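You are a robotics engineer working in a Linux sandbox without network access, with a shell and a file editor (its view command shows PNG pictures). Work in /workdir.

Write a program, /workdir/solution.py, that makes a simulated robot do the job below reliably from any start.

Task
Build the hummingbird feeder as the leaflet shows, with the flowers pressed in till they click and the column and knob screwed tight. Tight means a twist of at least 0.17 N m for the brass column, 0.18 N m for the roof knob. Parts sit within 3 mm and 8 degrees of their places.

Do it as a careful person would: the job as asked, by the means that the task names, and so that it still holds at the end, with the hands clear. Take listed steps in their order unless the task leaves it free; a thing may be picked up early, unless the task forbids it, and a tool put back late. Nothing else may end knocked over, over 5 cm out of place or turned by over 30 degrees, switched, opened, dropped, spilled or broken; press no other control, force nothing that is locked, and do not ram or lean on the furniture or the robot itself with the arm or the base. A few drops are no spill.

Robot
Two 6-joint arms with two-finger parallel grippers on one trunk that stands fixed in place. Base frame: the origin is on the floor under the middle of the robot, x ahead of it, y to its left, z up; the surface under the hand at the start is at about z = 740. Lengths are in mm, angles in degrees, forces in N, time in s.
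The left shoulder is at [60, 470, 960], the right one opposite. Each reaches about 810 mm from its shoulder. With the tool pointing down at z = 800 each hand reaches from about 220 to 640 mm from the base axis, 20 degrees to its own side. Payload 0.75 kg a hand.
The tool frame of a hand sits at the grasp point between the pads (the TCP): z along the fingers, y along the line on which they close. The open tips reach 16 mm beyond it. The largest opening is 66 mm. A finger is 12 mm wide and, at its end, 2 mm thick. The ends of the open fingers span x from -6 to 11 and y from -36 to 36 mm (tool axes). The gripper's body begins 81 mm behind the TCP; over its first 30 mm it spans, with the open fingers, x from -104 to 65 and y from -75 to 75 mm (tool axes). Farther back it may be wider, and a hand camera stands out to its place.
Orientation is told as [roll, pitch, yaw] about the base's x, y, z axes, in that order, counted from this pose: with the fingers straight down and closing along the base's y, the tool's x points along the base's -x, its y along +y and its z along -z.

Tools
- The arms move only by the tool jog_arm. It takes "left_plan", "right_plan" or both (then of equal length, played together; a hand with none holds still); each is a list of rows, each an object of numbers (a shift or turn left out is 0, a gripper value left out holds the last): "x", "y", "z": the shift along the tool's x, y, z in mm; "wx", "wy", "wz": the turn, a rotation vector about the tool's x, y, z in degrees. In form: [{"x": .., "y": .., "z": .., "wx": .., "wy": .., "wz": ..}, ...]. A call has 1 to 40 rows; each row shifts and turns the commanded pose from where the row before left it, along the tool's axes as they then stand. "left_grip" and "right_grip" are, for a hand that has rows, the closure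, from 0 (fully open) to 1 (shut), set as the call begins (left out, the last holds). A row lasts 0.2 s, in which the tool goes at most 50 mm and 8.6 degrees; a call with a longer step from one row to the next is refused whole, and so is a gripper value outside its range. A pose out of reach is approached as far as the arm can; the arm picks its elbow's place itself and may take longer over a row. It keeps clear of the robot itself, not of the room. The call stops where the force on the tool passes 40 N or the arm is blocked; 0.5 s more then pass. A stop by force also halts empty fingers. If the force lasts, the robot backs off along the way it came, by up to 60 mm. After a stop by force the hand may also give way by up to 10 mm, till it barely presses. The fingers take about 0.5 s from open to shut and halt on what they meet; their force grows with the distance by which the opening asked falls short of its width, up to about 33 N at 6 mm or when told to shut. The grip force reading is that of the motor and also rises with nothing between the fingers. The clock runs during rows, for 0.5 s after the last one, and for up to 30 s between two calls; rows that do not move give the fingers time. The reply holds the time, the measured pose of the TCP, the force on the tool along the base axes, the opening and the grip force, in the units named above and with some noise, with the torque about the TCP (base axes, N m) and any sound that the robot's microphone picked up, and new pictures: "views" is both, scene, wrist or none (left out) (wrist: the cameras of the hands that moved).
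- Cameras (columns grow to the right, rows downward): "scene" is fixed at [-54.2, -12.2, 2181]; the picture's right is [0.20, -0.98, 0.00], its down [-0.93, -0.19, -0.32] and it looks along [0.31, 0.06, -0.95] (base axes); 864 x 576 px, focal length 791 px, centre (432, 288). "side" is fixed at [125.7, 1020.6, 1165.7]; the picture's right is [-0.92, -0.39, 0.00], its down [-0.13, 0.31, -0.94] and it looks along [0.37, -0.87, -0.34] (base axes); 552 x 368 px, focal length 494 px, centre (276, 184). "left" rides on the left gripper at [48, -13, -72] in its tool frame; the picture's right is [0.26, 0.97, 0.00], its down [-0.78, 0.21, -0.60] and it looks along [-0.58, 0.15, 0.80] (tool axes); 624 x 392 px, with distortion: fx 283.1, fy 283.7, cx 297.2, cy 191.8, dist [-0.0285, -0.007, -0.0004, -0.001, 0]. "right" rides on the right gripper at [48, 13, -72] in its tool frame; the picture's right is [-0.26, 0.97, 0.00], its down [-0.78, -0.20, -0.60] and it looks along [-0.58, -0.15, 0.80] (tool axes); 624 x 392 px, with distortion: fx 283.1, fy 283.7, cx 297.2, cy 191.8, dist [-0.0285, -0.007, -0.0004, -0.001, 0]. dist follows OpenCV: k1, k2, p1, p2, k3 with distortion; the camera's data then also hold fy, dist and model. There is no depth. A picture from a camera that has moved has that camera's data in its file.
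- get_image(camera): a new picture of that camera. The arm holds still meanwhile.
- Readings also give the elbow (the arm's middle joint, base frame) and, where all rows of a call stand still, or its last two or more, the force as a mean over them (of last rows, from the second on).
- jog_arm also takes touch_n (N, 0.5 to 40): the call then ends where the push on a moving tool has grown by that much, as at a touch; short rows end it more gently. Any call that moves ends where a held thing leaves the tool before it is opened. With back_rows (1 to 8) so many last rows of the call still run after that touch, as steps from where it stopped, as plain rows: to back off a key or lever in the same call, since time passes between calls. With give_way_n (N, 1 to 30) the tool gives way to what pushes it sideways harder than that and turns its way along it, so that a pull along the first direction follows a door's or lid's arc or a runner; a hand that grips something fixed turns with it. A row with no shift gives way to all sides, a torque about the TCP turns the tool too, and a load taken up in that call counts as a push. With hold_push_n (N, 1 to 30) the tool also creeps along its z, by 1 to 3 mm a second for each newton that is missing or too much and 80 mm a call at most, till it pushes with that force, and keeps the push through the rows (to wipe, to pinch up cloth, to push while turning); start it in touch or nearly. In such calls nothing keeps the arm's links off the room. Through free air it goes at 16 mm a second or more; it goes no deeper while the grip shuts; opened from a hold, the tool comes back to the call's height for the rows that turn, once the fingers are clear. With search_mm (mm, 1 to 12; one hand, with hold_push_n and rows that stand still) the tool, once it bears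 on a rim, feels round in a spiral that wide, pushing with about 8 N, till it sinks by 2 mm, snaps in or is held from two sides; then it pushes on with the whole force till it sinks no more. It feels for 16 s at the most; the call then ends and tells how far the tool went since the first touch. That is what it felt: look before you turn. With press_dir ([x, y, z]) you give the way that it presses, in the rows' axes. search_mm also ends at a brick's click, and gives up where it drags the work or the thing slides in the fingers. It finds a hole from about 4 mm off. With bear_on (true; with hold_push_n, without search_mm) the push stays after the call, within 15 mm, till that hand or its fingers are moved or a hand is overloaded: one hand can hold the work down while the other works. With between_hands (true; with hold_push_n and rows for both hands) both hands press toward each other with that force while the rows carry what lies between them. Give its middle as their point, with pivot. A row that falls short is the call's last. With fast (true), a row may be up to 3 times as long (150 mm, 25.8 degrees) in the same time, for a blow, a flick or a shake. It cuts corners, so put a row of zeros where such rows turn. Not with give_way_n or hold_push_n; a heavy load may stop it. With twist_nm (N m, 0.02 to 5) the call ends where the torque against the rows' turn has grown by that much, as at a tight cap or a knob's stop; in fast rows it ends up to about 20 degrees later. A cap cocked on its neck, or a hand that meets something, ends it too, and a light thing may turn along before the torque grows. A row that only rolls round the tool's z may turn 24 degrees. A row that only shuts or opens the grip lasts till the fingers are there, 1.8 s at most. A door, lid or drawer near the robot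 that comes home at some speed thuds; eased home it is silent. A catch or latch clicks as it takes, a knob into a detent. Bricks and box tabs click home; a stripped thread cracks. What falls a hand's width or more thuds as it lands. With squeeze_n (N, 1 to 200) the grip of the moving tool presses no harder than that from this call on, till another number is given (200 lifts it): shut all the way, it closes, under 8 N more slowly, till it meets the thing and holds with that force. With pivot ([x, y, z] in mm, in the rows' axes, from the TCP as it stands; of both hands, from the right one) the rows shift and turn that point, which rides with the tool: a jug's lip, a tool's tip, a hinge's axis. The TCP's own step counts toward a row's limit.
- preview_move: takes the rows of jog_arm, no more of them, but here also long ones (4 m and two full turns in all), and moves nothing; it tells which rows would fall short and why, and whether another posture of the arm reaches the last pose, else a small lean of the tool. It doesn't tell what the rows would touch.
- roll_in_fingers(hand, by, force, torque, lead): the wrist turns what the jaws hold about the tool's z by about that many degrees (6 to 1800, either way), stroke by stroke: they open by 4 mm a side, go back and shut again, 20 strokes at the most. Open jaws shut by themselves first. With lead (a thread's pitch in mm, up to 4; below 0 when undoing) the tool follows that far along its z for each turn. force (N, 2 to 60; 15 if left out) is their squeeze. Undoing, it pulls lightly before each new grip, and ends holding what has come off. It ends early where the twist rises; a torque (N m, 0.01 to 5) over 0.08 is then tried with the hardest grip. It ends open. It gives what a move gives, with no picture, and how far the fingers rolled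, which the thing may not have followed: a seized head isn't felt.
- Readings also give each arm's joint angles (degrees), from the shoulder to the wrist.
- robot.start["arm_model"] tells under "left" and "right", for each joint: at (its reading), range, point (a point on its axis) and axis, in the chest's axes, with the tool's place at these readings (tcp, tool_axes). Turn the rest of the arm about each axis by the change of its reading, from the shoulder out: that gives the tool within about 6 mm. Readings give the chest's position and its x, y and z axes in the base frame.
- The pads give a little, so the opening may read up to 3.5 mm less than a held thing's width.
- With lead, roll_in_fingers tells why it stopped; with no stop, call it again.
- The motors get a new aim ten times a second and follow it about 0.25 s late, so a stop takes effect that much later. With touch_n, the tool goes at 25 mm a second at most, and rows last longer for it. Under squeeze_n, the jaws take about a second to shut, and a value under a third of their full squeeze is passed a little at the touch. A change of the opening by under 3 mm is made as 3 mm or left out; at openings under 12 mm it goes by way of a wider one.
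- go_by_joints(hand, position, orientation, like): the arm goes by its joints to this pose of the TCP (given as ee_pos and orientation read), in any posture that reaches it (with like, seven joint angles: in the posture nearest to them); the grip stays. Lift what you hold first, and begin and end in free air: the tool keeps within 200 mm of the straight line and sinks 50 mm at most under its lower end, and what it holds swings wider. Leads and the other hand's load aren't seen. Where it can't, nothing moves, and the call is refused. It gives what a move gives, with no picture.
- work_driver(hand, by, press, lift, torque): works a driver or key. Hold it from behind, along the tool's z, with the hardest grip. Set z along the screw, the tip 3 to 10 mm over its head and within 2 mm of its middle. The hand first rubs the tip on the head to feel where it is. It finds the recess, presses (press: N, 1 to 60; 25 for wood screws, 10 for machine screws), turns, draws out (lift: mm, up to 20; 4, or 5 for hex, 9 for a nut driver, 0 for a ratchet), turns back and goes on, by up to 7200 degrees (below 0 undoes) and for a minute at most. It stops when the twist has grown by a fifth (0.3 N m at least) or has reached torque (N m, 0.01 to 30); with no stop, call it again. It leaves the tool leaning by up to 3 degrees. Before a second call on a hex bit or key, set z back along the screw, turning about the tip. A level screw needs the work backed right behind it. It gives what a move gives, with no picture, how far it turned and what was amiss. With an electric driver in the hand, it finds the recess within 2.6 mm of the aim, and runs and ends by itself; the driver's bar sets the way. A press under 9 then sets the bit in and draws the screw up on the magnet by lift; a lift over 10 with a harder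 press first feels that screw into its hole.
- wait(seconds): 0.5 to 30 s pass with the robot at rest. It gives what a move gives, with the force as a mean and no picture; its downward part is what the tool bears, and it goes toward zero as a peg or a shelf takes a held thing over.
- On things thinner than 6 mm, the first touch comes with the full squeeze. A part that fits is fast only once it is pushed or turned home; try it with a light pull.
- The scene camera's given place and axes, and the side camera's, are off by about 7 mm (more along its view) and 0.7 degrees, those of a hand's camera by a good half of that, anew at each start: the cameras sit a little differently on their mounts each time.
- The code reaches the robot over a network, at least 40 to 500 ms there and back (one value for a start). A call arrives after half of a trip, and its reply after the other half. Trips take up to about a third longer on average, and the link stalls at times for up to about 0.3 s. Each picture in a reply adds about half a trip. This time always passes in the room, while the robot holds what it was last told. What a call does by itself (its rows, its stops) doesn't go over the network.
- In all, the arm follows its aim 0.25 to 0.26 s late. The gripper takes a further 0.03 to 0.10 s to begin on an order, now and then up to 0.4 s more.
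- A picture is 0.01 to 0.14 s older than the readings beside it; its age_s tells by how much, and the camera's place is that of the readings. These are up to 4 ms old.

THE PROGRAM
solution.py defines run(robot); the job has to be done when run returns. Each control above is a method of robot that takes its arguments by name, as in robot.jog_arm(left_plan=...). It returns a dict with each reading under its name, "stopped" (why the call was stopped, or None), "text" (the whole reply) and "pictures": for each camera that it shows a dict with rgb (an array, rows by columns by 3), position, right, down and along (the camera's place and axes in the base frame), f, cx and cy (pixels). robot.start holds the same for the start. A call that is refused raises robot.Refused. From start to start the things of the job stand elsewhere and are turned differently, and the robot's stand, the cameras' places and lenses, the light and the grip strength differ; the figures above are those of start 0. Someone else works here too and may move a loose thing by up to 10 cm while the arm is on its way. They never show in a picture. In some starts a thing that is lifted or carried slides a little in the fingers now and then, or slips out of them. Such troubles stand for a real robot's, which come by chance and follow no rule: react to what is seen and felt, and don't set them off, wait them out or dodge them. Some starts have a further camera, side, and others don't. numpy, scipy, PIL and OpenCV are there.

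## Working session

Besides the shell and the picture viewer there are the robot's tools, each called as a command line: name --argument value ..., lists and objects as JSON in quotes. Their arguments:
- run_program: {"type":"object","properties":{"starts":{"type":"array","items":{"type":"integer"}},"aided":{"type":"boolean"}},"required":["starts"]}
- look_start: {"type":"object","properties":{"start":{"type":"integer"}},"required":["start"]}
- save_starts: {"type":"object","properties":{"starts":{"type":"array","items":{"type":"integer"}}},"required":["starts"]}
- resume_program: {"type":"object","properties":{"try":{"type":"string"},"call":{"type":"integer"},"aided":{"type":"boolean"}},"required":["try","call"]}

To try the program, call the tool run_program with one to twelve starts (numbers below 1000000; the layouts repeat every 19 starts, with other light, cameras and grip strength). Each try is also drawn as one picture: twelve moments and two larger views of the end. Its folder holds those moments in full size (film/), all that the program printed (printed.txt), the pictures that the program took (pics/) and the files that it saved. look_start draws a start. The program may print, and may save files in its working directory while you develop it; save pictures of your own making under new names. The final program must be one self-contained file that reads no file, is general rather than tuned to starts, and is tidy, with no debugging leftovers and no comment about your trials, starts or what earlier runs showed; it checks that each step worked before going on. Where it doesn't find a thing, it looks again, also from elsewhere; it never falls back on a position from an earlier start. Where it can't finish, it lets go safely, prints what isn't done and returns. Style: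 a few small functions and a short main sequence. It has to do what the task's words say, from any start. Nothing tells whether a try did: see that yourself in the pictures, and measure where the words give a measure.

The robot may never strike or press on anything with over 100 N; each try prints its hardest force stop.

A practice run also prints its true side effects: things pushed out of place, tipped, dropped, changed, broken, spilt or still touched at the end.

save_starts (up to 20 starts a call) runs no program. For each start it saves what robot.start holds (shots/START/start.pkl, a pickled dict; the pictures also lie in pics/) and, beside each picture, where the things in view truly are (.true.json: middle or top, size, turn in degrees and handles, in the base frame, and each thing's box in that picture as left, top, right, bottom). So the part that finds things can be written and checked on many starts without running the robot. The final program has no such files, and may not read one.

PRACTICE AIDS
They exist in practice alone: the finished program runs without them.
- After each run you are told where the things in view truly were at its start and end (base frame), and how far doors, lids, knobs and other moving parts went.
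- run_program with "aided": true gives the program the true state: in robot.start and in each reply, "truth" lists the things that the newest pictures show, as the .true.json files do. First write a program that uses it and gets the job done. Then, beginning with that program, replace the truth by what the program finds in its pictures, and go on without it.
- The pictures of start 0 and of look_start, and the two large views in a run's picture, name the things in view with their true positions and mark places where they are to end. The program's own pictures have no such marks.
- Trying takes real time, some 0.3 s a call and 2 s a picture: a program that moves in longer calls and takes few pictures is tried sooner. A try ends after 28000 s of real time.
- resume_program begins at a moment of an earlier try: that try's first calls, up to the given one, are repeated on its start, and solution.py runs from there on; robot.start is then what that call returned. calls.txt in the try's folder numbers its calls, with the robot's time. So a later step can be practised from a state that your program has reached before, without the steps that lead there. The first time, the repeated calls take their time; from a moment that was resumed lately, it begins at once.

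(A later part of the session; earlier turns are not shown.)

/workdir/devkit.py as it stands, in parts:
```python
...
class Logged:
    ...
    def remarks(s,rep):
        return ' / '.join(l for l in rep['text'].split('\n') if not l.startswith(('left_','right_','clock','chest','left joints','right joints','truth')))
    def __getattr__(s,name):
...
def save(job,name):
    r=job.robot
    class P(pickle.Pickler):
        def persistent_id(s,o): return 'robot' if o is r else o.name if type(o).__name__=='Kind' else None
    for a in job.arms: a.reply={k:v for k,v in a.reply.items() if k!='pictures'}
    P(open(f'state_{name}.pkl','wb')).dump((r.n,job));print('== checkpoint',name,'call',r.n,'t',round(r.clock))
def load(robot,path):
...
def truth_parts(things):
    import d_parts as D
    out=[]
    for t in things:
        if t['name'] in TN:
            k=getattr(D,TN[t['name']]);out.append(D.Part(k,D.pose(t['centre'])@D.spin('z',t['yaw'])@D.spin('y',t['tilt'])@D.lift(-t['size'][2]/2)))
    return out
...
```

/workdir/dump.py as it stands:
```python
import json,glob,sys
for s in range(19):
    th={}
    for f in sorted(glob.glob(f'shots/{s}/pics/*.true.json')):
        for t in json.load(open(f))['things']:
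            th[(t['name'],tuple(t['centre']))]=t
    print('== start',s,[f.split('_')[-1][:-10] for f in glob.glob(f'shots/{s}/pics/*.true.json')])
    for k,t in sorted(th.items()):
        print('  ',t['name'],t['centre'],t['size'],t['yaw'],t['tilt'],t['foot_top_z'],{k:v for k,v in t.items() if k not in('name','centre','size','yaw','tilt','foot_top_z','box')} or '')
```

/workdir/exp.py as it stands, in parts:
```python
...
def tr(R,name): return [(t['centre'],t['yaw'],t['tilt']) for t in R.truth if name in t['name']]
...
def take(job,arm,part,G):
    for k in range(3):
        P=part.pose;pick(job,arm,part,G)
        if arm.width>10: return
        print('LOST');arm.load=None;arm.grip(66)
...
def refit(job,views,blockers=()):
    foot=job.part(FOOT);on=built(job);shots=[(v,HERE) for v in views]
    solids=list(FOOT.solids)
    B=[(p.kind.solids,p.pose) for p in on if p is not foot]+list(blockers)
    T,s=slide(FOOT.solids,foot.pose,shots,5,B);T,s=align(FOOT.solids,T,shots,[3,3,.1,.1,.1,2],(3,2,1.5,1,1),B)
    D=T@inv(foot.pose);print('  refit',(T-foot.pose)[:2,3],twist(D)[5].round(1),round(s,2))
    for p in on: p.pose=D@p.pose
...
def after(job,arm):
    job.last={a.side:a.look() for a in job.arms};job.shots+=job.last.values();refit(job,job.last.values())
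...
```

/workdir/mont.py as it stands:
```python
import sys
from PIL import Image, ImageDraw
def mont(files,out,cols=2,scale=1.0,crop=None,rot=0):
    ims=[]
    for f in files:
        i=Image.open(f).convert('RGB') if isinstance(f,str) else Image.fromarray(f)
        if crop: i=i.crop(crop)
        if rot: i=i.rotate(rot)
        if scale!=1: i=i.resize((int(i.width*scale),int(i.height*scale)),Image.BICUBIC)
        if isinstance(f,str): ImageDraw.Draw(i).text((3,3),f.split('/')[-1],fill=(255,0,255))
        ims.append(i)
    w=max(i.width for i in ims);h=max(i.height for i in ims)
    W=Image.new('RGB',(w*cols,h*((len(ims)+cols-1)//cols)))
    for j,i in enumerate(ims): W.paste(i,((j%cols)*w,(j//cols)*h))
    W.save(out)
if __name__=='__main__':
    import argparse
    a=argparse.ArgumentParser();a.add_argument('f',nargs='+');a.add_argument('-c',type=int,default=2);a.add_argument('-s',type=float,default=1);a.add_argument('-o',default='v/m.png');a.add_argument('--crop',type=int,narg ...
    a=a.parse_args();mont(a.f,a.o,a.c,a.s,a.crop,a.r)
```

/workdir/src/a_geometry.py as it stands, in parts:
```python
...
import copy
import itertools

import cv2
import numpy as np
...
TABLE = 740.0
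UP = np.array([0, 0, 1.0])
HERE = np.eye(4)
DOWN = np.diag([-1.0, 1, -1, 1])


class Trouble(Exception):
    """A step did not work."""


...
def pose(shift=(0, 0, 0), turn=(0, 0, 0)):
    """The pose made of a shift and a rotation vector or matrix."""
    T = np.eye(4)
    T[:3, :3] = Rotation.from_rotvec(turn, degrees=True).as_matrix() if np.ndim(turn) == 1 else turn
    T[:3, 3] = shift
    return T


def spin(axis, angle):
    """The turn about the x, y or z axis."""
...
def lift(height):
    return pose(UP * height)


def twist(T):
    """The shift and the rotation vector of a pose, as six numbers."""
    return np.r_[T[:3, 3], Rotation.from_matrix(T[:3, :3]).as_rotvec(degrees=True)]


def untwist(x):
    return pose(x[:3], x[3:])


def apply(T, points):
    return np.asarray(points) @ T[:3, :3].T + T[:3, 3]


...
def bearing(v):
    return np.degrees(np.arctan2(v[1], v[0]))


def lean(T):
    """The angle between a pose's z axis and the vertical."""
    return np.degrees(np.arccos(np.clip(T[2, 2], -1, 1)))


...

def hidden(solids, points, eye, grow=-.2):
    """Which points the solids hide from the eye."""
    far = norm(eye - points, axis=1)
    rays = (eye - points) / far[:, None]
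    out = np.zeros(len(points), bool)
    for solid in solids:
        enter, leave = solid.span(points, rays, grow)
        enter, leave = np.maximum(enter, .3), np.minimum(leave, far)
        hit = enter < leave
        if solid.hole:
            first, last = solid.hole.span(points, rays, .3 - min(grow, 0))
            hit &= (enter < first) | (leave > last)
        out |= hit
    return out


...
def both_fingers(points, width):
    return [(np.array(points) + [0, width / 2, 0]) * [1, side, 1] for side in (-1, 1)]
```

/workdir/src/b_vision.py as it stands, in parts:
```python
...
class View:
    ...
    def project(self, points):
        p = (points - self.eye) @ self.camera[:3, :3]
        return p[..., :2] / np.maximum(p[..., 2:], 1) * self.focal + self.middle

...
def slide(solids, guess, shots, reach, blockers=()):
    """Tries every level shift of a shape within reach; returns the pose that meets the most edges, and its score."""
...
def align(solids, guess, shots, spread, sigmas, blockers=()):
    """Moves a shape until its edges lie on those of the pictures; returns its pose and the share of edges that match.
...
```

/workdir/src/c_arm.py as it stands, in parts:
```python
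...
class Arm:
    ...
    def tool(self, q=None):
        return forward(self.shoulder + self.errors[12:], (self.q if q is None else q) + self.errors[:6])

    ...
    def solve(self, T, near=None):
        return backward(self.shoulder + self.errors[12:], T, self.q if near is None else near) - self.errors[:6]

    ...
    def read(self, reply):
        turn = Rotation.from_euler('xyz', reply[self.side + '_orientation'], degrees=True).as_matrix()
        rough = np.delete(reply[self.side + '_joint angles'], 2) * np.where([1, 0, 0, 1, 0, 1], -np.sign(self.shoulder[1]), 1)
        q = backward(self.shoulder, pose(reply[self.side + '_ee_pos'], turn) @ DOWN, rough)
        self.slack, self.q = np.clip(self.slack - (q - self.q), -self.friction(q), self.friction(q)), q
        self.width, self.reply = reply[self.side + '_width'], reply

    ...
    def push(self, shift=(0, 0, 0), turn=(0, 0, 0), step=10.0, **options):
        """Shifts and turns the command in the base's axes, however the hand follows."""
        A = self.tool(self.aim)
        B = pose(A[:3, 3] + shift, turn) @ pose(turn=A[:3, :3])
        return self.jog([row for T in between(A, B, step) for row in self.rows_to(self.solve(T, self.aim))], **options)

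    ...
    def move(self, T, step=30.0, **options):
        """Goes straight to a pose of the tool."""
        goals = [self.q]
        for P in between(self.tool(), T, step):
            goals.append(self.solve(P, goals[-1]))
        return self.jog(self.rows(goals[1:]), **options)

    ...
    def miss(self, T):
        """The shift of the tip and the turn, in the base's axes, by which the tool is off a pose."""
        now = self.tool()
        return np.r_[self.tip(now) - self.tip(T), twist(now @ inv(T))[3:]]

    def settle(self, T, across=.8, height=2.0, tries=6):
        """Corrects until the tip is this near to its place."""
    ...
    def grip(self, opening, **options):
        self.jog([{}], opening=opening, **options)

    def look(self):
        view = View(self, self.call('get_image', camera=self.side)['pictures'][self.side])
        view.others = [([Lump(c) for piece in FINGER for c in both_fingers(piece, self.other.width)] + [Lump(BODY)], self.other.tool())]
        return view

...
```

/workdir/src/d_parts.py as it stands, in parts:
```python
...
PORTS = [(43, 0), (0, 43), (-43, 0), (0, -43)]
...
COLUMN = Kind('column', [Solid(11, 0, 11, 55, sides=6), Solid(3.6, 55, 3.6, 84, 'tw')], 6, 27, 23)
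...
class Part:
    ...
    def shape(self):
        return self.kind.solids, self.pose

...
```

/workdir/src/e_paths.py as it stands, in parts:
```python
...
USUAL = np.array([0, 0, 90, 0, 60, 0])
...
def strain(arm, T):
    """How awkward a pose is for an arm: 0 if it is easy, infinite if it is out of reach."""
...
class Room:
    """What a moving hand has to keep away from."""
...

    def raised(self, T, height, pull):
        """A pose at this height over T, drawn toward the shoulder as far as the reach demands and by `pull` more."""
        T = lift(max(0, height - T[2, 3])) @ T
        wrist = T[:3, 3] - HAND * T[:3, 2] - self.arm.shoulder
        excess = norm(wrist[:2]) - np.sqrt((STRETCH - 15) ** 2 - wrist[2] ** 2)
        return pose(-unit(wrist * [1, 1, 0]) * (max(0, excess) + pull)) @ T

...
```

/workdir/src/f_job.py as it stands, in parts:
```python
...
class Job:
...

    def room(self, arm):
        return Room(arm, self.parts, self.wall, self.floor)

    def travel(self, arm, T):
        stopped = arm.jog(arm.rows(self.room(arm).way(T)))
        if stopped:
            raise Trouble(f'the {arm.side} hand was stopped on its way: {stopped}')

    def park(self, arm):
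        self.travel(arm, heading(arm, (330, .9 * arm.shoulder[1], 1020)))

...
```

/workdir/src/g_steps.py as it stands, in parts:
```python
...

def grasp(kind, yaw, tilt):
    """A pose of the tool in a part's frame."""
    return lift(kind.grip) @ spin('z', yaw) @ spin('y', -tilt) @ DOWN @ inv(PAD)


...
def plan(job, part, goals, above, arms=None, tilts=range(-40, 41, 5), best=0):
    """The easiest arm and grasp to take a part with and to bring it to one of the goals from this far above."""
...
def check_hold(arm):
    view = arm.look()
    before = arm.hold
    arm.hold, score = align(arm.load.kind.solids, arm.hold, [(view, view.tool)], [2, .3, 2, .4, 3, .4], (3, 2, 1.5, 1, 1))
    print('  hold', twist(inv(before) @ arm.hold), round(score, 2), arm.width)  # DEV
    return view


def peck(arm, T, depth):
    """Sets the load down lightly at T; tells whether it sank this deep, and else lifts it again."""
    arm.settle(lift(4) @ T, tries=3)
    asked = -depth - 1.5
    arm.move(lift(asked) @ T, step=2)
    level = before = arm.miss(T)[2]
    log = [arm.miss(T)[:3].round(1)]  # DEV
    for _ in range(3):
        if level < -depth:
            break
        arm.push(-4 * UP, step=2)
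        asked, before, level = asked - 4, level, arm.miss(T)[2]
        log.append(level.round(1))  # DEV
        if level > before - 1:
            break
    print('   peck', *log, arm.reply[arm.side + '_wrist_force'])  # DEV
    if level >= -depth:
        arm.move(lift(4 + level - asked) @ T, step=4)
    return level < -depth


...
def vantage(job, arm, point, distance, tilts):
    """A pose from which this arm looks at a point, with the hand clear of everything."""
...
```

```bash
cd /workdir; grep -n 'passed its limit' runs/020_start0/calls.log | cut -c1-30; awk '$1>=212 && $1<=247' runs/020_start0/calls.log | cut -c1-150 | sed 's/jog_arm//; s/_plan//; s/None//g' | head -40; ls runs/020_start0/pics/*.png | tail -9
```

```text
141:222 455.6 jog_arm {'right_
212 436.5 get_image {'camera': 'left'} |       |  taken
213 436.5 get_image {'camera': 'right'} |       |  taken
214 441.7  {'left': 16} | [325.0, 438.8, 1018.6] [6.8, 0.6, -13.7] [2.5, -0.2, 0.4] [-0.05, -0.13, 0.0] 65.9 0.0 |  
215 447.8  {'right': 26} | [504.8, -105.0, 816.8] [3.7, -35.1, 1.2] [0.7, 1.4, 1.2] [-0.1, 0.02, -0.08] 65.9 0.0 |  
216 447.8 get_image {'camera': 'right'} |       |  taken
217 449.6  {'right': 2, 'right_grip': 0.4696969696969697} | [523.6, -104.0, 780.5] [3.1, -34.8, 2.1] [-5.4, -4.9, 3.7] [0.07, 0.06, -0.01]
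218 450.6  {'right': 1} | [527.6, -104.7, 783.4] [3.5, -35.2, 1.5] [-1.9, -1.0, -2.3] [0.05, -0.05, 0.11] 35.0 0.2 |  
219 452.1  {'right': 3} | [545.5, -102.2, 778.4] [4.8, -36.0, -0.2] [-15.5, -17.3, 18.3] [1.82, 0.32, 1.26] 35.0 0.0 |  
220 453.1  {'right': 1} | [546.7, -101.9, 778.0] [5.0, -36.3, -0.3] [-16.0, -18.7, 23.8] [2.39, 0.42, 1.66] 35.0 0.1 |  
221 454.2  {'right': 1} | [546.4, -101.6, 777.2] [5.2, -36.0, -0.6] [-18.1, -21.9, 27.7] [2.78, 0.52, 1.76] 35.0 0.1 |  
222 455.6  {'right': 1} | [547.1, -101.4, 778.2] [5.5, -36.2, -0.8] [-2.3, -3.4, 6.6] [0.96, 0.27, 0.74] 35.0 0.0 | stopped in row 1 (righ
223 456.7  {'right': 1} | [546.7, -101.5, 777.8] [5.4, -36.2, -1.0] [-7.2, -8.7, 14.2] [1.27, 0.43, 0.57] 35.0 0.1 |  stops so far: 1,
224 457.8  {'right': 1} | [546.3, -101.1, 777.0] [5.7, -36.1, -1.3] [-6.1, -7.1, 18.3] [1.79, 0.63, 0.72] 35.0 0.1 |  stops so far: 1,
225 458.9  {'right': 1} | [545.9, -101.0, 776.5] [5.8, -36.0, -1.5] [-9.2, -12.2, 22.4] [2.23, 0.5, 0.8] 35.0 0.0 |  stops so far: 1, 
226 460.1  {'right': 1, 'right_grip': 1.0} | [545.6, -100.8, 776.1] [5.8, -35.9, -1.5] [-10.4, -13.0, 23.8] [2.33, 0.43, 0.78] 25.1 32.6 |
227 461.6  {'right': 3} | [537.9, -106.8, 790.3] [0.5, -33.9, 4.2] [0.9, 1.0, -3.6] [0.1, -0.01, 0.08] 25.1 32.9 |  stops so far: 1, t
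228 465.7  {'right': 16} | [508.8, 23.8, 954.3] [1.2, -35.8, 44.1] [9.6, 10.0, 0.0] [-0.12, 0.08, 0.01] 25.1 32.5 |  stops so far: 1, 
229 465.7 get_image {'camera': 'right'} |       |  taken
230 472.2  {'left': 25} | [529.8, 130.9, 906.7] [-1.1, -47.9, -109.3] [-6.4, 2.3, -0.8] [0.02, -0.07, 0.07] 65.9 0.1 |  stops so far: 
231 472.2 get_image {'camera': 'left'} |       |  taken
232 473.8  {'right': 1} | [511.8, 29.0, 949.5] [1.5, -35.9, 44.4] [-8.3, -8.7, -2.1] [0.09, -0.15, -0.01] 25.1 33.1 |  stops so far: 1
233 474.8  {'right': 1} | [513.9, 32.2, 953.3] [1.8, -36.5, 44.2] [-8.5, -7.6, -1.8] [-0.02, -0.05, 0.0] 25.1 32.9 |  stops so far: 1,
234 475.9  {'right': 1} | [516.5, 32.5, 955.7] [1.8, -36.9, 44.0] [-9.2, -8.9, -2.6] [0.13, -0.06, -0.02] 25.1 32.9 |  stops so far: 1
235 477.7  {'right': 5} | [520.3, 35.9, 947.9] [1.8, -38.7, 44.1] [4.2, 5.7, 8.2] [-0.14, 0.13, -0.01] 25.1 32.8 |  stops so far: 1, t
236 479.0  {'right': 1} | [517.9, 31.0, 933.2] [1.5, -37.0, 44.0] [0.5, 0.0, 1.4] [0.09, -0.07, -0.05] 25.1 32.7 |  stops so far: 1, t
237 480.0  {'right': 1} | [517.3, 29.7, 934.0] [1.6, -36.4, 43.9] [1.9, 1.0, -1.2] [-0.05, -0.03, 0.01] 25.1 33.1 |  stops so far: 1, 
238 481.1  {'right': 1} | [516.2, 31.2, 933.1] [2.0, -36.6, 44.0] [7.4, 7.3, 0.3] [-0.07, 0.1, -0.01] 25.1 32.7 |  stops so far: 1, th
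239 482.9  {'right': 5} | [517.7, 31.5, 927.3] [2.1, -37.2, 44.0] [-0.3, -0.3, 7.9] [-0.17, 0.07, 0.05] 25.1 33.1 |  stops so far: 1, 
240 484.4  {'right': 3} | [517.9, 31.1, 923.3] [1.8, -37.3, 44.2] [-0.8, 0.5, 12.9] [-0.21, 0.29, 0.08] 25.1 33.6 |  stops so far: 1, 
241 485.9  {'right': 3} | [518.8, 32.5, 923.2] [1.6, -38.2, 44.5] [-2.7, 0.1, 15.7] [-0.21, 0.34, 0.19] 25.1 33.1 |  stops so far: 1, 
242 487.1  {'right': 1, 'right_grip': 0.4696969696969697} | [517.6, 30.5, 907.0] [1.7, -36.5, 44.3] [-1.7, -1.6, 1.6] [0.12, -0.06, 0.03] 
243 488.8  {'right': 4} | [500.6, 10.5, 934.2] [1.5, -35.5, 44.1] [7.4, 8.5, -1.4] [0.11, -0.07, -0.01] 35.0 0.1 |  stops so far: 1, t
244 490.3  {'right': 2, 'right_grip': 0.0} | [489.9, -2.5, 984.7] [1.4, -35.2, 43.8] [4.4, 5.5, -0.6] [0.07, -0.07, -0.04] 65.9 0.0 | 
245 492.9  {'right': 8} | [470.5, -20.2, 930.7] [1.9, -36.3, 44.4] [0.9, 2.6, -0.8] [0.06, -0.09, 0.03] 65.9 0.0 |  stops so far: 1, t
246 492.9 get_image {'camera': 'left'} |       |  taken
247 492.9 get_image {'camera': 'right'} |       |  taken
runs/020_start0/pics/256_right.png
runs/020_start0/pics/270_right.png
runs/020_start0/pics/272_left.png
runs/020_start0/pics/288_left.png
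runs/020_start0/pics/289_right.png
runs/020_start0/pics/292_right.png
runs/020_start0/pics/302_right.png
runs/020_start0/pics/313_right.png
runs/020_start0/pics/323_right.png
```

```bash
cd /workdir; python3 mont.py $(ls runs/020_start0/pics/*.png | tail -10 | head -9) -c 3 -s 0.8 -o v/m.png
```

```text
(no output)
```

View /workdir/v/m.png

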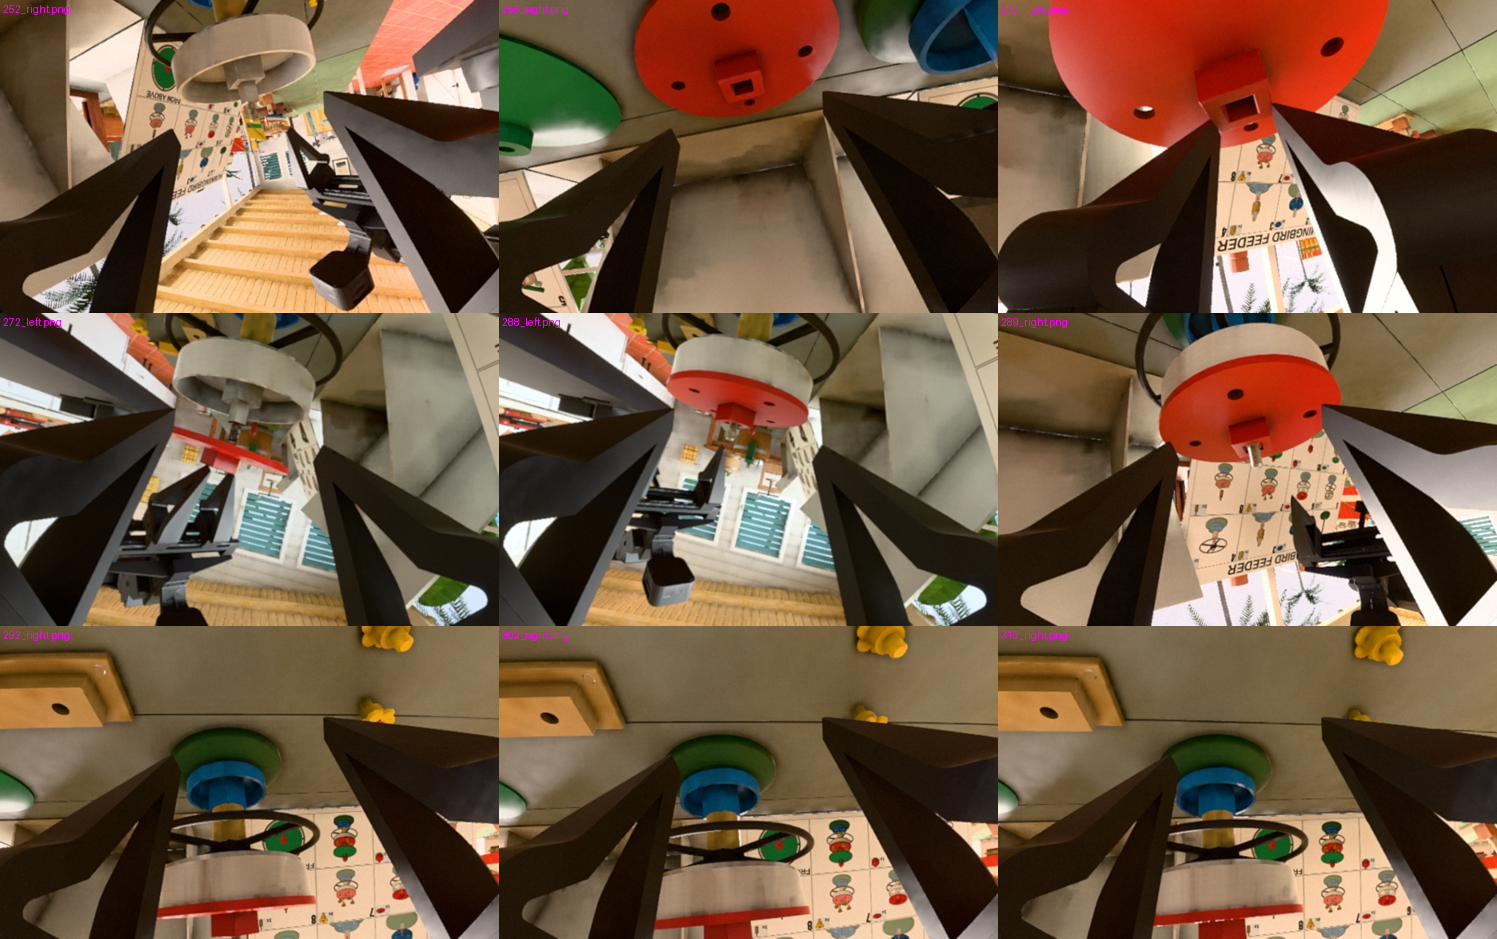

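```bash
cd /workdir
python3 - <<'E'
s=open('src/a_geometry.py').read()
s=s.replace('''def hidden(''','''class Placed:
    """A solid at a pose within a larger shape."""

    def __init__(self, solid, T):
        self.solid, self.pose, self.back = solid, T, inv(T)
        self.hole = solid.hole and Placed(solid.hole, T)

    def edges(self, eye):
        edges = self.solid.edges(apply(self.back, eye))
        return np.c_[apply(self.pose, edges[:, :3]), edges[:, 3:] @ self.back[:3, :3]]

    def span(self, points, rays, grow):
        return self.solid.span(apply(self.back, points), rays @ self.pose[:3, :3], grow)


def hidden(''')
open('src/a_geometry.py','w').write(s)
s=open('exp.py').read()
s=s.replace("""    solids=list(FOOT.solids)
    B=[(p.kind.solids,p.pose) for p in on if p is not foot]+list(blockers)
    T,s=slide(FOOT.solids,foot.pose,shots,5,B);T,s=align(FOOT.solids,T,shots,""","""    solids=[Placed(s,inv(foot.pose)@p.pose) for p in on for s in p.kind.solids]
    B=list(blockers)
    T,s=slide(solids,foot.pose,shots,7,B);T,s=align(solids,T,shots,""")
s+='''
def true_pose(job,part):
    R=job.robot;c=[p for p in truth_parts(R.truth) if p.kind is part.kind and p.pose[2,3]<790]
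    return min(c,key=lambda p:norm((p.pose-part.pose)[:3,3])).pose
'''
open('exp.py','w').write(s)
E
cat > solution.py <<'E'
import sys
sys.path.insert(0,'/workdir')
from exp import *
def run(robot):
    R=Logged(robot);job=load(R,'/workdir/runs/020_start0/state_stack.pkl');job.shots=[]
    L,Rt=job.arms;foot=job.part(FOOT)
    for a in job.arms: a.read(robot.start)
    after(job,Rt);print(tr(R,'cover'),tr(R,'moat'))
    cover=job.part(COVER)
    part=[p for p in job.parts if p.kind is FLOWER and abs(p.pose[1,3]+88)<30][0]
    arm,G,goal=plan(job,part,[cover.pose@pose([*at,5])@spin('z',a) for at in PORTS for a in range(0,360,15)],20,[Rt])
    take(job,arm,part,G)
    job.travel(arm,lift(25)@goal@G);job.shots.append(check_hold(arm));T=goal@inv(arm.hold)
    job.travel(L,vantage(job,L,goal[:3,3],110,[55]));job.shots.append(L.look())
    arm.settle(lift(6)@T);save(job,'flower')
    arm.move(lift(-3)@T,step=2)
    for k in range(9):
        print(k,arm.miss(T),arm.reply['right_wrist_force'],R.remarks(arm.reply))
        if k%4==3: job.shots.append(L.look());print([t for t in tr(R,'flower') if t[0][2]>800],tr(R,'foot'))
        if arm.push(-3*UP,step=1.5): break
    job.shots.append(arm.look());save(job,'pressed')
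E
```

```text
(no output)
```

resume_program --try "020_start0" --call 247 --aided true

```text
start 0: the program crashed; ended at 543 s after 37 calls; force stops 1, the hardest at 40 N; side effects: none; picture: runs/021_start0/film.png
truly, at the start (base frame, mm): feeder foot middle [535.0, 43.0, 824.0], turned -90.0 degrees; ant moat middle [390.0, 308.0, 757.0], turned -125.0 degrees; bamboo spacer middle [503.0, 305.0, 757.0], turned 70.0 degrees; perch ring middle [500.0, 472.0, 750.0], turned 92.0 degrees; nectar basin middle [546.0, 194.0, 754.0], turned -86.0 degrees; feeder cover middle [549.0, -109.0, 750.0], turned -86.0 degrees; feeder roof middle [538.0, -267.0, 757.0], turned -90.0 degrees; feeder flower middle [363.0, -202.0, 753.0], turned 90.0 degrees; feeder flower middle [428.0, 136.0, 753.0], turned 38.0 degrees; feeder flower middle [327.0, -88.0, 753.0], turned -63.0 degrees; feeder flower middle [404.0, 34.0, 753.0], turned -102.0 degrees; brass column middle [346.0, -154.0, 751.0], turned -180.0 degrees; roof knob middle [436.0, -325.0, 763.0], turned 165.0 degrees; shaft cap middle [435.0, -441.0, 758.0], turned -90.0 degrees; crab trap leaflet middle [731.0, -157.0, 873.0], turned 90.0 degrees
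truly, at the end (base frame, mm): feeder foot middle [518.0, 24.0, 824.0], turned -130.0 degrees; ant moat middle [517.0, 24.0, 775.0], turned 140.0 degrees; bamboo spacer middle [517.0, 24.0, 809.0], turned 74.0 degrees; perch ring middle [517.0, 24.0, 836.0], turned -41.0 degrees; nectar basin middle [517.0, 24.0, 860.0], turned -131.0 degrees; feeder cover middle [518.0, 24.0, 884.0], turned -42.0 degrees; feeder roof middle [538.0, -267.0, 757.0], turned -90.0 degrees; feeder flower middle [363.0, -202.0, 753.0], turned 90.0 degrees; feeder flower middle [428.0, 136.0, 753.0], turned 38.0 degrees; feeder flower middle [356.0, -18.0, 749.0], turned -34.0 degrees; feeder flower middle [404.0, 34.0, 753.0], turned -102.0 degrees; brass column middle [346.0, -154.0, 751.0], turned -180.0 degrees; roof knob middle [436.0, -325.0, 763.0], turned 165.0 degrees; hummingbird feeder leaflet middle [729.0, 267.0, 873.0], turned -90.0 degrees; crab trap leaflet middle [731.0, -157.0, 873.0], turned 90.0 degrees; wire grille middle [888.0, 277.0, 785.0], turned -180.0 degrees
  refit [4.37 4.67] 1.2 0.66
[([518.0, 24.0, 884.0], -42.0, 0)] [([517.0, 24.0, 775.0], 140.0, 0)]
  plan flower right 25 tilt 20 [ 48.  36.  98.  28.  42. -87.] [47. 47. 47.  0. 64.  2.]
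  seen [ 0.5   1.12  0.04 -0.    0.    1.02] 0.04 gripped 0.0 [-0.34  1.35  0.1 ]
LOST
  seen [-0.11 -0.2  -0.02 -0.01  0.    0.75] 0.03 gripped 0.0 [1.35 0.88 0.75]
LOST
  seen [-0.12  0.04 -0.01 -0.01  0.01  0.72] 0.04 gripped 0.0 [1.53 0.43 0.8 ]
LOST
Traceback (most recent call last):
  File "solution.py", line 13, in run
    job.travel(arm,lift(25)@goal@G);job.shots.append(check_hold(arm));T=goal@inv(arm.hold)
                                                     ~~~~~~~~~~^^^^^
  File "/workdir/src/g_steps.py", line 45, in check_hold
    arm.hold, score = align(arm.load.kind.solids, arm.hold, [(view, view.tool)], [2, .3, 2, .4, 3, .4], (3, 2, 1.5, 1, 1))
                            ^^^^^^^^^^^^^
AttributeError: 'NoneType' object has no attribute 'kind'
```

```bash
cd /workdir; python3 - <<'E'
s=open('src/g_steps.py').read()
a=s.index('def grasp(');b=s.index('def peck(')
s=s[:a]+'''def grasp(kind, tilt):
    """A pose of the tool in a part's frame, with the fingers closing along y."""
    return lift(kind.grip) @ spin('y', -tilt) @ DOWN @ inv(PAD)


def turned(T, sides):
    return [T @ spin('z', angle) for angle in np.arange(0, 360, 360 / (sides or 24))]


def facets(part):
    """The part's frame, turned about its axis so that the fingers can close along y."""
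    if lean(part.pose) < 20 or lean(part.pose) > 160:
        return turned(part.pose @ spin('z', 30 * (part.kind is COLUMN)), part.kind.sides)
    return turned(part.pose @ spin('z', bearing(part.pose[2, :2])), 2)


def hardship(room, T, width, above):
    """How awkward and how cramped it is for a hand to come down to a pose."""
    cost = max(strain(room.arm, T), strain(room.arm, lift(above) @ T))
    return cost + room.cramp(T, width) if cost < np.inf else cost


def plan(job, part, goals, above, arms=None, tilts=range(-90, 91, 5), best=0):
    """The easiest arm and grasp to take a part with, and the goal (a pose of the gripped frame) to bring it to."""
    options, width = [], part.kind.width + 9
    for arm in arms or job.arms:
        room = job.room(arm, but=[part])
        for tilt in tilts:
            G = grasp(part.kind, tilt)
            here, frame = min(((hardship(room, F @ G, width, 40), F) for F in facets(part)), key=first)
            if here < np.inf:
                there, goal = min(((hardship(room, F @ G, width, above), F) for F in goals), key=first)
                options.append((here + there + abs(tilt - best) / 2, arm, inv(part.pose) @ frame @ G, goal @ inv(frame) @ part.pose, here, there, tilt))
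    cost, arm, G, goal, *rest = min(options, key=first)
    print('  plan', part.kind.name, arm.side, np.round(rest), arm.solve(part.pose @ G, USUAL).round(), arm.solve(goal @ G, USUAL).round())  # DEV
    return arm, G, goal


def pick(job, arm, part, G):
    job.travel(arm, part.pose @ G @ lift(-65))
    view = arm.look()
    before = part.pose
    part.pose, score = fit(part.kind.solids, part.pose, pose(part.pose[:3, 3]), [(view, HERE)], [3, 3, .7, .3, .3, 4])
    print('  seen', twist(inv(before) @ part.pose), round(score, 2))  # DEV
    if score < .3:
        raise Trouble(f'the {part.kind.name} is not where it was')
    T = part.pose @ G
    arm.move(T @ lift(-25), opening=part.kind.width + 9)
    arm.settle(T @ lift(-25), 1.2, 4)
    arm.move(T, step=8)
    arm.settle(T, height=1.5)
    arm.grip(0)
    print('  gripped', arm.width, arm.miss(T)[:3])  # DEV
    arm.load, arm.hold = part, untwist(twist(inv(arm.tool()) @ T) * [1, 0, 1, 0, 1, 0]) @ inv(G)
    arm.move(lift(45) @ arm.tool())


def fit(solids, guess, pivot, shots, spread, sigmas=(3, 2, 1.5, 1, 1), blockers=()):
    """Like align, with the spread told in the axes of another frame."""
    offset = inv(pivot) @ guess
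    T, score = align([Placed(solid, offset) for solid in solids], pivot, shots, spread, sigmas, blockers)
    return T @ offset, score


def check_hold(arm):
    view = arm.look()
    before = arm.hold
    arm.hold, score = fit(arm.load.kind.solids, arm.hold, PAD, [(view, view.tool)], [2, .3, 2, .5, 3, .5])
    print('  hold', twist(inv(before) @ arm.hold), round(score, 2), arm.width)  # DEV
    return view


'''+s[b:]
open('src/g_steps.py','w').write(s)
s=open('src/a_geometry.py').read()
s=s.replace("class Trouble(","first = operator.itemgetter(0)\n\n\nclass Trouble(").replace("DOWN = np.diag([-1.0, 1, -1, 1])\n\n\n","DOWN = np.diag([-1.0, 1, -1, 1])\n").replace("import itertools\n","import itertools\nimport operator\n")
open('src/a_geometry.py','w').write(s)
s=open('src/e_paths.py').read()
s=s.replace("    def raised(",'''    def cramp(self, T, width):
        """A cost for how near the hand comes to things with the tool at T."""
        fingers, body = apply(T, np.concatenate(both_fingers(FINGER_POINTS, width))), apply(T, BODY)
        near = [min(self.things.query(points, distance_upper_bound=40)[0].min(), points[:, 2].min() - TABLE + spare)
                for points, spare in ((fingers, 9), (body, 5))]
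        return 1.5 * max(0, 11 - near[0]) ** 2 + .2 * max(0, 26 - near[1]) ** 2

    def raised(''')
open('src/e_paths.py','w').write(s)
s=open('src/f_job.py').read()
s=s.replace("""    def room(self, arm):
        return Room(arm, self.parts,""","""    def room(self, arm, but=()):
        return Room(arm, [part for part in self.parts if part not in but],""")
open('src/f_job.py','w').write(s)
s=open('exp.py').read()
s+='''
def fetch(job,part,goals,above,**kw):
    for k in range(3):
        arm,G,goal=plan(job,part,goals,above,**kw)
        try:
            job.park(arm.other);pick(job,arm,part,G)
            if arm.width>10: return arm,goal
            print('LOST');arm.load=None;arm.grip(66)
        except Trouble as t: print(t)
        job.robot.get_image(camera='scene');job.travel(arm,vantage(job,arm,part.pose[:3,3],200,[10,20]));v=arm.look()
        locate(job,part,v)
def locate(job,part,v):
    P=true_pose(job,part);P=pose([1,-9,1])@P;best=[]
    for a in range(0,60,10):
        T,s=slide(part.kind.solids,P@spin('z',a),[(v,HERE)],12);best.append(fit(part.kind.solids,T,pose(T[:3,3]),[(v,HERE)],[3,3,.7,2,2,6])[::-1])
    s,part.pose=max(best,key=first);print('  relocated',part.pose[:3,3],part.pose[:3,2],round(s,2));job.shots.append(v)
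'''
open('exp.py','w').write(s)
s=open('solution.py').read()
a=s.index("    arm,G,goal=plan");b=s.index("    job.travel(L,van")
s=s[:a]+'''    arm,goal=fetch(job,part,[F for at in PORTS for F in turned(cover.pose@pose([*at,5]),0)],20);L=arm.other
    job.travel(arm,lift(25)@goal@inv(arm.hold));job.shots.append(check_hold(arm));T=goal@inv(arm.hold)
'''+s[b:].replace("'right_wrist_force'","arm.side+'_wrist_force'")
open('solution.py','w').write(s)
E
grep -n '"tilt": 6' -r shots/3/pics/*.true.json | head -2 | cut -c1-10; python3 dump.py | grep -i 'flower' | awk '$NF!="" {print}' | grep ' 6[0-9] ' | head -3
```

```text
shots/3/pi
shots/3/pi
   feeder flower [382.0, -152.0, 749.0] [28.0, 28.0, 27.0] -48.0 65 [727.0, 770.0] 
   feeder flower [404.0, -200.0, 749.0] [28.0, 28.0, 27.0] 104.0 65 [727.0, 770.0] 
```

resume_program --try "020_start0" --call 247 --aided true

```text
start 0: the program ran to its end; ended at 544 s after 32 calls; force stops 0; side effects: wfeeder flower3 is still touched; picture: runs/022_start0/film.png
truly, at the start (base frame, mm): feeder foot middle [535.0, 43.0, 824.0], turned -90.0 degrees; ant moat middle [390.0, 308.0, 757.0], turned -125.0 degrees; bamboo spacer middle [503.0, 305.0, 757.0], turned 70.0 degrees; perch ring middle [500.0, 472.0, 750.0], turned 92.0 degrees; nectar basin middle [546.0, 194.0, 754.0], turned -86.0 degrees; feeder cover middle [549.0, -109.0, 750.0], turned -86.0 degrees; feeder roof middle [538.0, -267.0, 757.0], turned -90.0 degrees; feeder flower middle [363.0, -202.0, 753.0], turned 90.0 degrees; feeder flower middle [428.0, 136.0, 753.0], turned 38.0 degrees; feeder flower middle [327.0, -88.0, 753.0], turned -63.0 degrees; feeder flower middle [404.0, 34.0, 753.0], turned -102.0 degrees; brass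 column middle [346.0, -154.0, 751.0], turned -180.0 degrees; roof knob middle [436.0, -325.0, 763.0], turned 165.0 degrees; shaft cap middle [435.0, -441.0, 758.0], turned -90.0 degrees; crab trap leaflet middle [731.0, -157.0, 873.0], turned 90.0 degrees
truly, at the end (base frame, mm): feeder foot middle [518.0, 24.0, 824.0], turned -130.0 degrees; ant moat middle [518.0, 24.0, 775.0], turned 140.0 degrees; bamboo spacer middle [518.0, 24.0, 809.0], turned 74.0 degrees; perch ring middle [518.0, 24.0, 836.0], turned -40.0 degrees; nectar basin middle [518.0, 23.0, 860.0], turned -130.0 degrees; feeder cover middle [518.0, 24.0, 884.0], turned -41.0 degrees; feeder roof middle [538.0, -267.0, 757.0], turned -90.0 degrees; feeder flower middle [363.0, -202.0, 753.0], turned 90.0 degrees; feeder flower middle [428.0, 136.0, 753.0], turned 38.0 degrees; feeder flower middle [486.0, 51.0, 879.0], turned -56.0 degrees; feeder flower middle [404.0, 34.0, 753.0], turned -102.0 degrees; brass column middle [346.0, -154.0, 751.0], turned -180.0 degrees; roof knob middle [436.0, -325.0, 763.0], turned 165.0 degrees; hummingbird feeder leaflet middle [729.0, 267.0, 873.0], turned -90.0 degrees; crab trap leaflet middle [731.0, -157.0, 873.0], turned 90.0 degrees; shaft cap middle [435.0, -441.0, 758.0], turned -90.0 degrees
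  refit [4.42 4.34] 1.1 0.65
[([518.0, 24.0, 884.0], -42.0, 0)] [([517.0, 24.0, 775.0], 140.0, 0)]
  plan flower left [ 0.  0. 15.] [-66.  60.  49.   7.  58.  -0.] [-46.  46.  49.   3.  73.  16.]
  seen [-0.47 -0.03  0.53  0.04  0.02 -0.95] 0.64
  gripped 26.9 [-0.42 -2.24  1.53]
  hold [-0.07 -0.36  1.5   0.07 -2.09  0.05] 0.49 26.9
== checkpoint flower call 266 t 528
0 [-0.48  0.92 -3.87  0.1   0.09  0.24] [-1.7, 2.6, -0.5] stops so far: 1, the hardest at 40 N
1 [-0.23  0.49 -4.06  0.02  0.04  0.25] [0.6, -1.3, 2.0] stops so far: 1, the hardest at 40 N
2 [-0.24  0.72 -8.55  0.02  0.03  0.26] [3.0, -2.3, 7.2] stops so far: 1, the hardest at 40 N
3 [-0.67  0.79 -9.55 -0.07 -0.02  0.32] [1.9, -2.8, 9.8] stops so far: 1, the hardest at 40 N
[([486.0, 52.0, 880.0], -56.0, 2)] [([518.0, 24.0, 824.0], -130.0, 0)]
4 [-0.55  0.56 -9.76 -0.19 -0.19  0.39] [1.7, -1.9, 13.8] stops so far: 1, the hardest at 40 N
5 [-0.53  0.25 -9.66 -0.43 -0.25  0.12] [-2.5, 3.5, 13.4] stops so far: 1, the hardest at 40 N
6 [-0.56 -0.26 -9.78 -0.66 -0.27  0.04] [-2.3, 1.1, 16.3] stops so far: 1, the hardest at 40 N
7 [-0.61 -0.47 -9.92 -0.87 -0.28  0.16] [-1.9, 1.4, 17.7] stops so far: 1, the hardest at 40 N
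[([486.0, 51.0, 880.0], -56.0, 1)] [([518.0, 24.0, 824.0], -130.0, 0)]
8 [ -0.37  -0.5  -10.03  -0.99  -0.46   0.24] [-2.8, 2.6, 19.5] stops so far: 1, the hardest at 40 N
== checkpoint pressed call 279 t 544
```

```bash
cd /workdir; cat > t1.py <<'E'
from exp import *
import mont
job=load(None,'runs/022_start0/state_pressed.pkl')
print(job.arms[0].reply['text'][:900]);print(list(job.arms[0].reply))
vs=job.shots[-5:];P=job.arms[0].tool()@job.arms[0].hold;ims=[]
for v in vs:
    c=v.project(apply(P,[[0,0,15]]))[0] if v is not vs[0] else v.project(apply(v.tool@job.arms[0].hold,[[0,0,8]]))[0];w=70 if v.arm.side=='left' else 40;size=480;k=size/(2*w)
    ims.append(cv2.warpAffine(v.rgb,np.array([[k,0,size/2-k*c[0]],[0,k,size/2-k*c[1]]]),(size,size),flags=cv2.INTER_CUBIC))
mont.mont(ims,'v/m.png',3,rot=180)
E
python3 t1.py
```

```text
clock: 543.8
left_ee_pos: [489.1, 47.8, 896.2]
left_orientation: [6.5, -10.5, -62.4]
left_wrist_force: [-3.7, 4.4, 20.4]
left_moment: [0.17, 0.31, 0.04]
left_width: 26.9
left_finger_force: 33.2
left_joint angles: [45.6, 47.7, 0.0, 47.4, -3.4, 73.1, -15.6]
left_elbow: [243.0, 283.1, 1118.0]
right_ee_pos: [437.2, -47.9, 919.4]
right_orientation: [1.8, -54.5, 62.5]
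right_wrist_force: [-0.5, -0.6, 0.5]
right_moment: [0.02, 0.0, 0.06]
right_width: 65.9
right_finger_force: 0.1
right_joint angles: [41.8, 22.8, 0.0, 103.6, 85.9, 18.5, -98.3]
right_elbow: [187.9, -356.1, 1212.9]
left joints allow a turn about the tool's z of: [160.0, -190.0]
chest position: [-0.6, 0.4, 960.2]
chest axes: [[1.0, 0.0, 0.0006], [0.0, 1.0, -0.0002], [-0.0006, 0.0002, 1.0]]
stops so far: 1, the hardest at 40 N
['stopped', 'text', 'clock', 'left_ee_pos', 'left_orientation', 'left_wrist_force', 'left_moment', 'left_width', 'left_finger_force', 'left_joint angles', 'left_elbow', 'right_ee_pos', 'right_orientation', 'right_wrist_force', 'right_moment', 'right_width', 'right_finger_force', 'right_joint angles', 'right_elbow', "left joints allow a turn about the tool's z of", 'chest position', 'chest axes', 'stops so far', 'truth']
```

View /workdir/v/m.png

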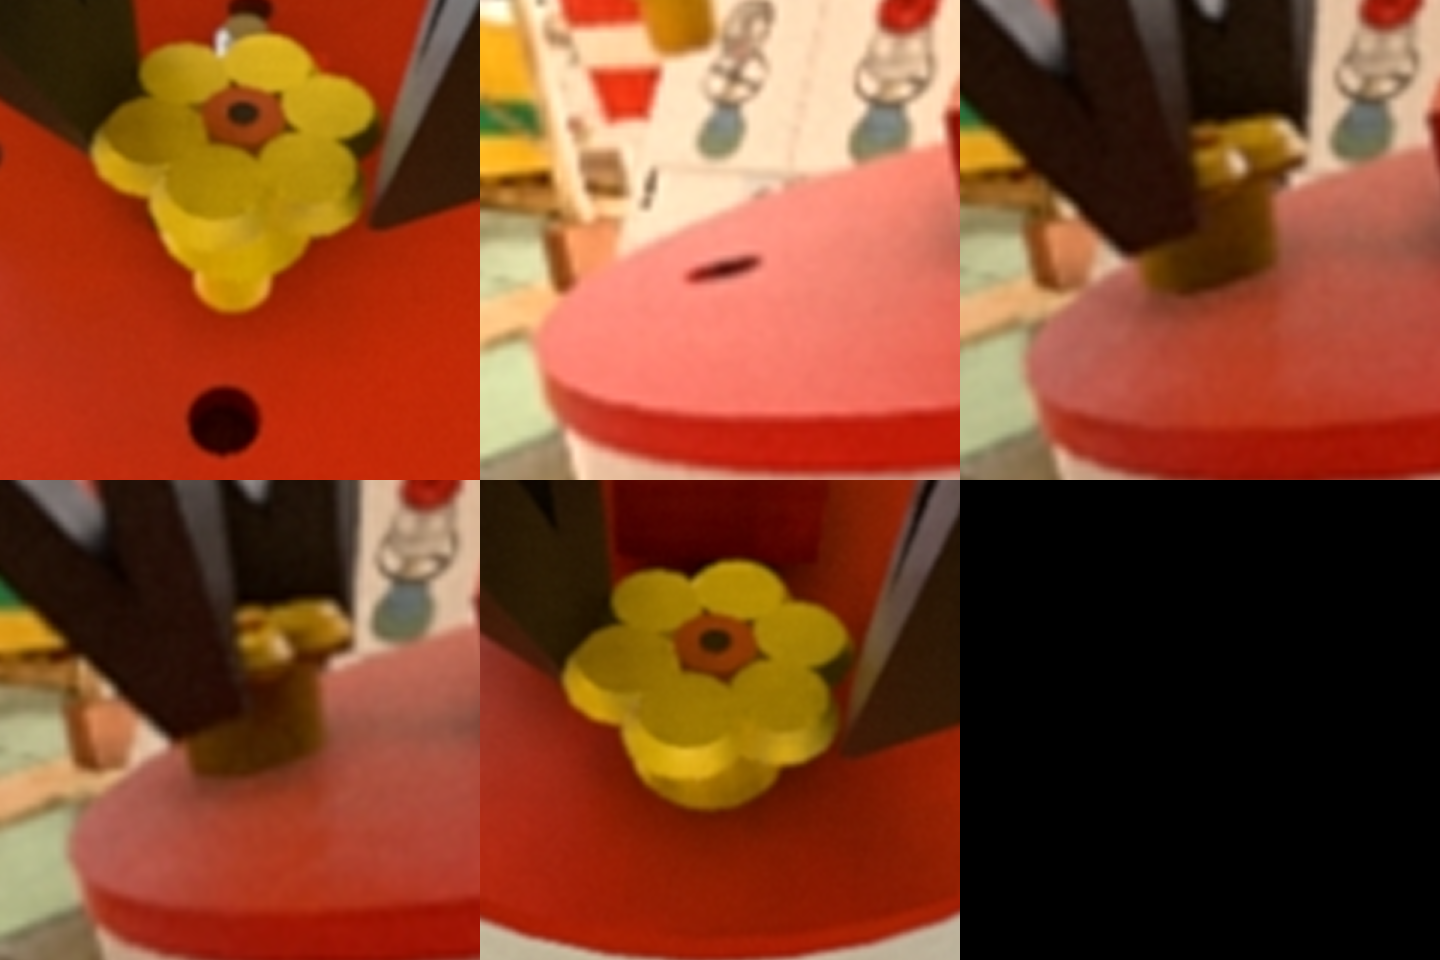

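```bash
cd /workdir; grep -il 'sound\|click\|thud' runs/*/calls.log; sed -i "s/l.startswith(('left_','right_','clock','chest','left joints','right joints','truth'))/l.startswith(('left_','right_','clock','chest','left joints','right joints','truth','stops so far'))/" devkit.py
cat > solution.py <<'E'
import sys
sys.path.insert(0,'/workdir')
from exp import *
def run(robot):
    R=Logged(robot);job=load(R,'/workdir/runs/022_start0/state_pressed.pkl');job.shots=[]
    arm,Rt=job.arms;foot=job.part(FOOT);T=arm.tool()
    for a in job.arms: a.read(robot.start)
    def show(k,look=False):
        print(k,arm.miss(T),arm.reply['left_wrist_force'],R.remarks(arm.reply))
        if look: job.shots.append(Rt.look());print([t for t in tr(R,'flower') if t[0][2]>800],tr(R,'cover'))
    show('start',1)
    for k in range(8):
        s=arm.push(-4*UP,step=2);show(k)
        if s: break
    show('end',1)
    for k in range(12):
        arm.push(6*UP,step=3);show(k)
        if arm.miss(T)[2]>8: break
    show('pulled',1)
E
```

```text
(no output)
```

resume_program --try "022_start0" --call 279 --aided true

```text
start 0: the program ran to its end; ended at 557 s after 11 calls; force stops 1, the hardest at 42 N; side effects: wfeeder flower3 is still touched; picture: runs/023_start0/film.png
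truly, at the start (base frame, mm): feeder foot middle [535.0, 43.0, 824.0], turned -90.0 degrees; ant moat middle [390.0, 308.0, 757.0], turned -125.0 degrees; bamboo spacer middle [503.0, 305.0, 757.0], turned 70.0 degrees; perch ring middle [500.0, 472.0, 750.0], turned 92.0 degrees; nectar basin middle [546.0, 194.0, 754.0], turned -86.0 degrees; feeder cover middle [549.0, -109.0, 750.0], turned -86.0 degrees; feeder roof middle [538.0, -267.0, 757.0], turned -90.0 degrees; feeder flower middle [363.0, -202.0, 753.0], turned 90.0 degrees; feeder flower middle [428.0, 136.0, 753.0], turned 38.0 degrees; feeder flower middle [327.0, -88.0, 753.0], turned -63.0 degrees; feeder flower middle [404.0, 34.0, 753.0], turned -102.0 degrees; brass column middle [346.0, -154.0, 751.0], turned -180.0 degrees; roof knob middle [436.0, -325.0, 763.0], turned 165.0 degrees; shaft cap middle [435.0, -441.0, 758.0], turned -90.0 degrees; crab trap leaflet middle [731.0, -157.0, 873.0], turned 90.0 degrees
truly, at the end (base frame, mm): feeder foot middle [518.0, 23.0, 824.0], turned -130.0 degrees; ant moat middle [518.0, 23.0, 775.0], turned 140.0 degrees; bamboo spacer middle [518.0, 23.0, 809.0], turned 74.0 degrees; perch ring middle [519.0, 23.0, 836.0], turned -40.0 degrees; nectar basin middle [518.0, 23.0, 860.0], turned -130.0 degrees; feeder cover middle [518.0, 23.0, 891.0], turned -41.0 degrees; feeder roof middle [538.0, -267.0, 757.0], turned -90.0 degrees; feeder flower middle [363.0, -202.0, 753.0], turned 90.0 degrees; feeder flower middle [428.0, 136.0, 753.0], turned 38.0 degrees; feeder flower middle [486.0, 51.0, 888.0], turned -56.0 degrees; feeder flower middle [404.0, 34.0, 753.0], turned -102.0 degrees; brass column middle [346.0, -154.0, 751.0], turned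 -180.0 degrees; roof knob middle [436.0, -325.0, 763.0], turned 165.0 degrees; hummingbird feeder leaflet middle [729.0, 267.0, 873.0], turned -90.0 degrees; crab trap leaflet middle [731.0, -157.0, 873.0], turned 90.0 degrees; shaft cap middle [435.0, -441.0, 758.0], turned -90.0 degrees
start [ 0.1 -0.1 -0.2 -0.  -0.  -0. ] [-5.6, 4.4, 19.9] taken
[([486.0, 51.0, 879.0], -56.0, 1)] [([518.0, 24.0, 884.0], -41.0, 3)]
0 [ 0.24 -0.22 -0.41 -0.12 -0.18  0.07] [-5.3, 4.3, 22.8] 
1 [ 0.53 -0.68 -0.5  -0.33 -0.42  0.06] [-7.6, 6.3, 26.6] heard: snap
2 [ 0.62 -0.65 -0.27 -0.5  -0.51  0.21] [-11.1, 10.9, 30.1] 
3 [ 0.82 -0.91 -0.36 -0.71 -0.75  0.2 ] [-10.8, 9.2, 33.6] 
  jog: left stopped in row 3 (left hand): the force on the tool passed its limit at 42 N (the readings are from after the stop); the commanded pose is now the measured one
4 [ 0.38 -1.25 -0.32 -0.76 -0.66  0.18] [-3.8, 3.2, 6.1] stopped in row 3 (left hand): the force on the tool passed its limit at 42 N (the readings are from after the stop); the commanded pose is now the measured one
end [ 0.38 -1.25 -0.32 -0.76 -0.66  0.18] [-3.8, 3.2, 6.1] stopped in row 3 (left hand): the force on the tool passed its limit at 42 N (the readings are from after the stop); the commanded pose is now the measured one
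[([486.0, 50.0, 880.0], -56.0, 1)] [([518.0, 23.0, 884.0], -41.0, 2)]
0 [-0.14 -0.79  0.65 -0.59 -0.56  0.13] [-5.1, 4.4, -0.9] 
1 [-0.99 -0.35  2.83 -0.38 -0.32  0.11] [-3.9, 2.6, -3.1] 
2 [-0.78 -0.78  8.42 -0.29 -0.26  0.05] [-2.0, 1.9, -3.3] 
pulled [-0.78 -0.78  8.42 -0.29 -0.26  0.05] [-2.0, 1.9, -3.3] 
[([486.0, 51.0, 888.0], -56.0, 2)] [([518.0, 23.0, 891.0], -41.0, 2)]
```

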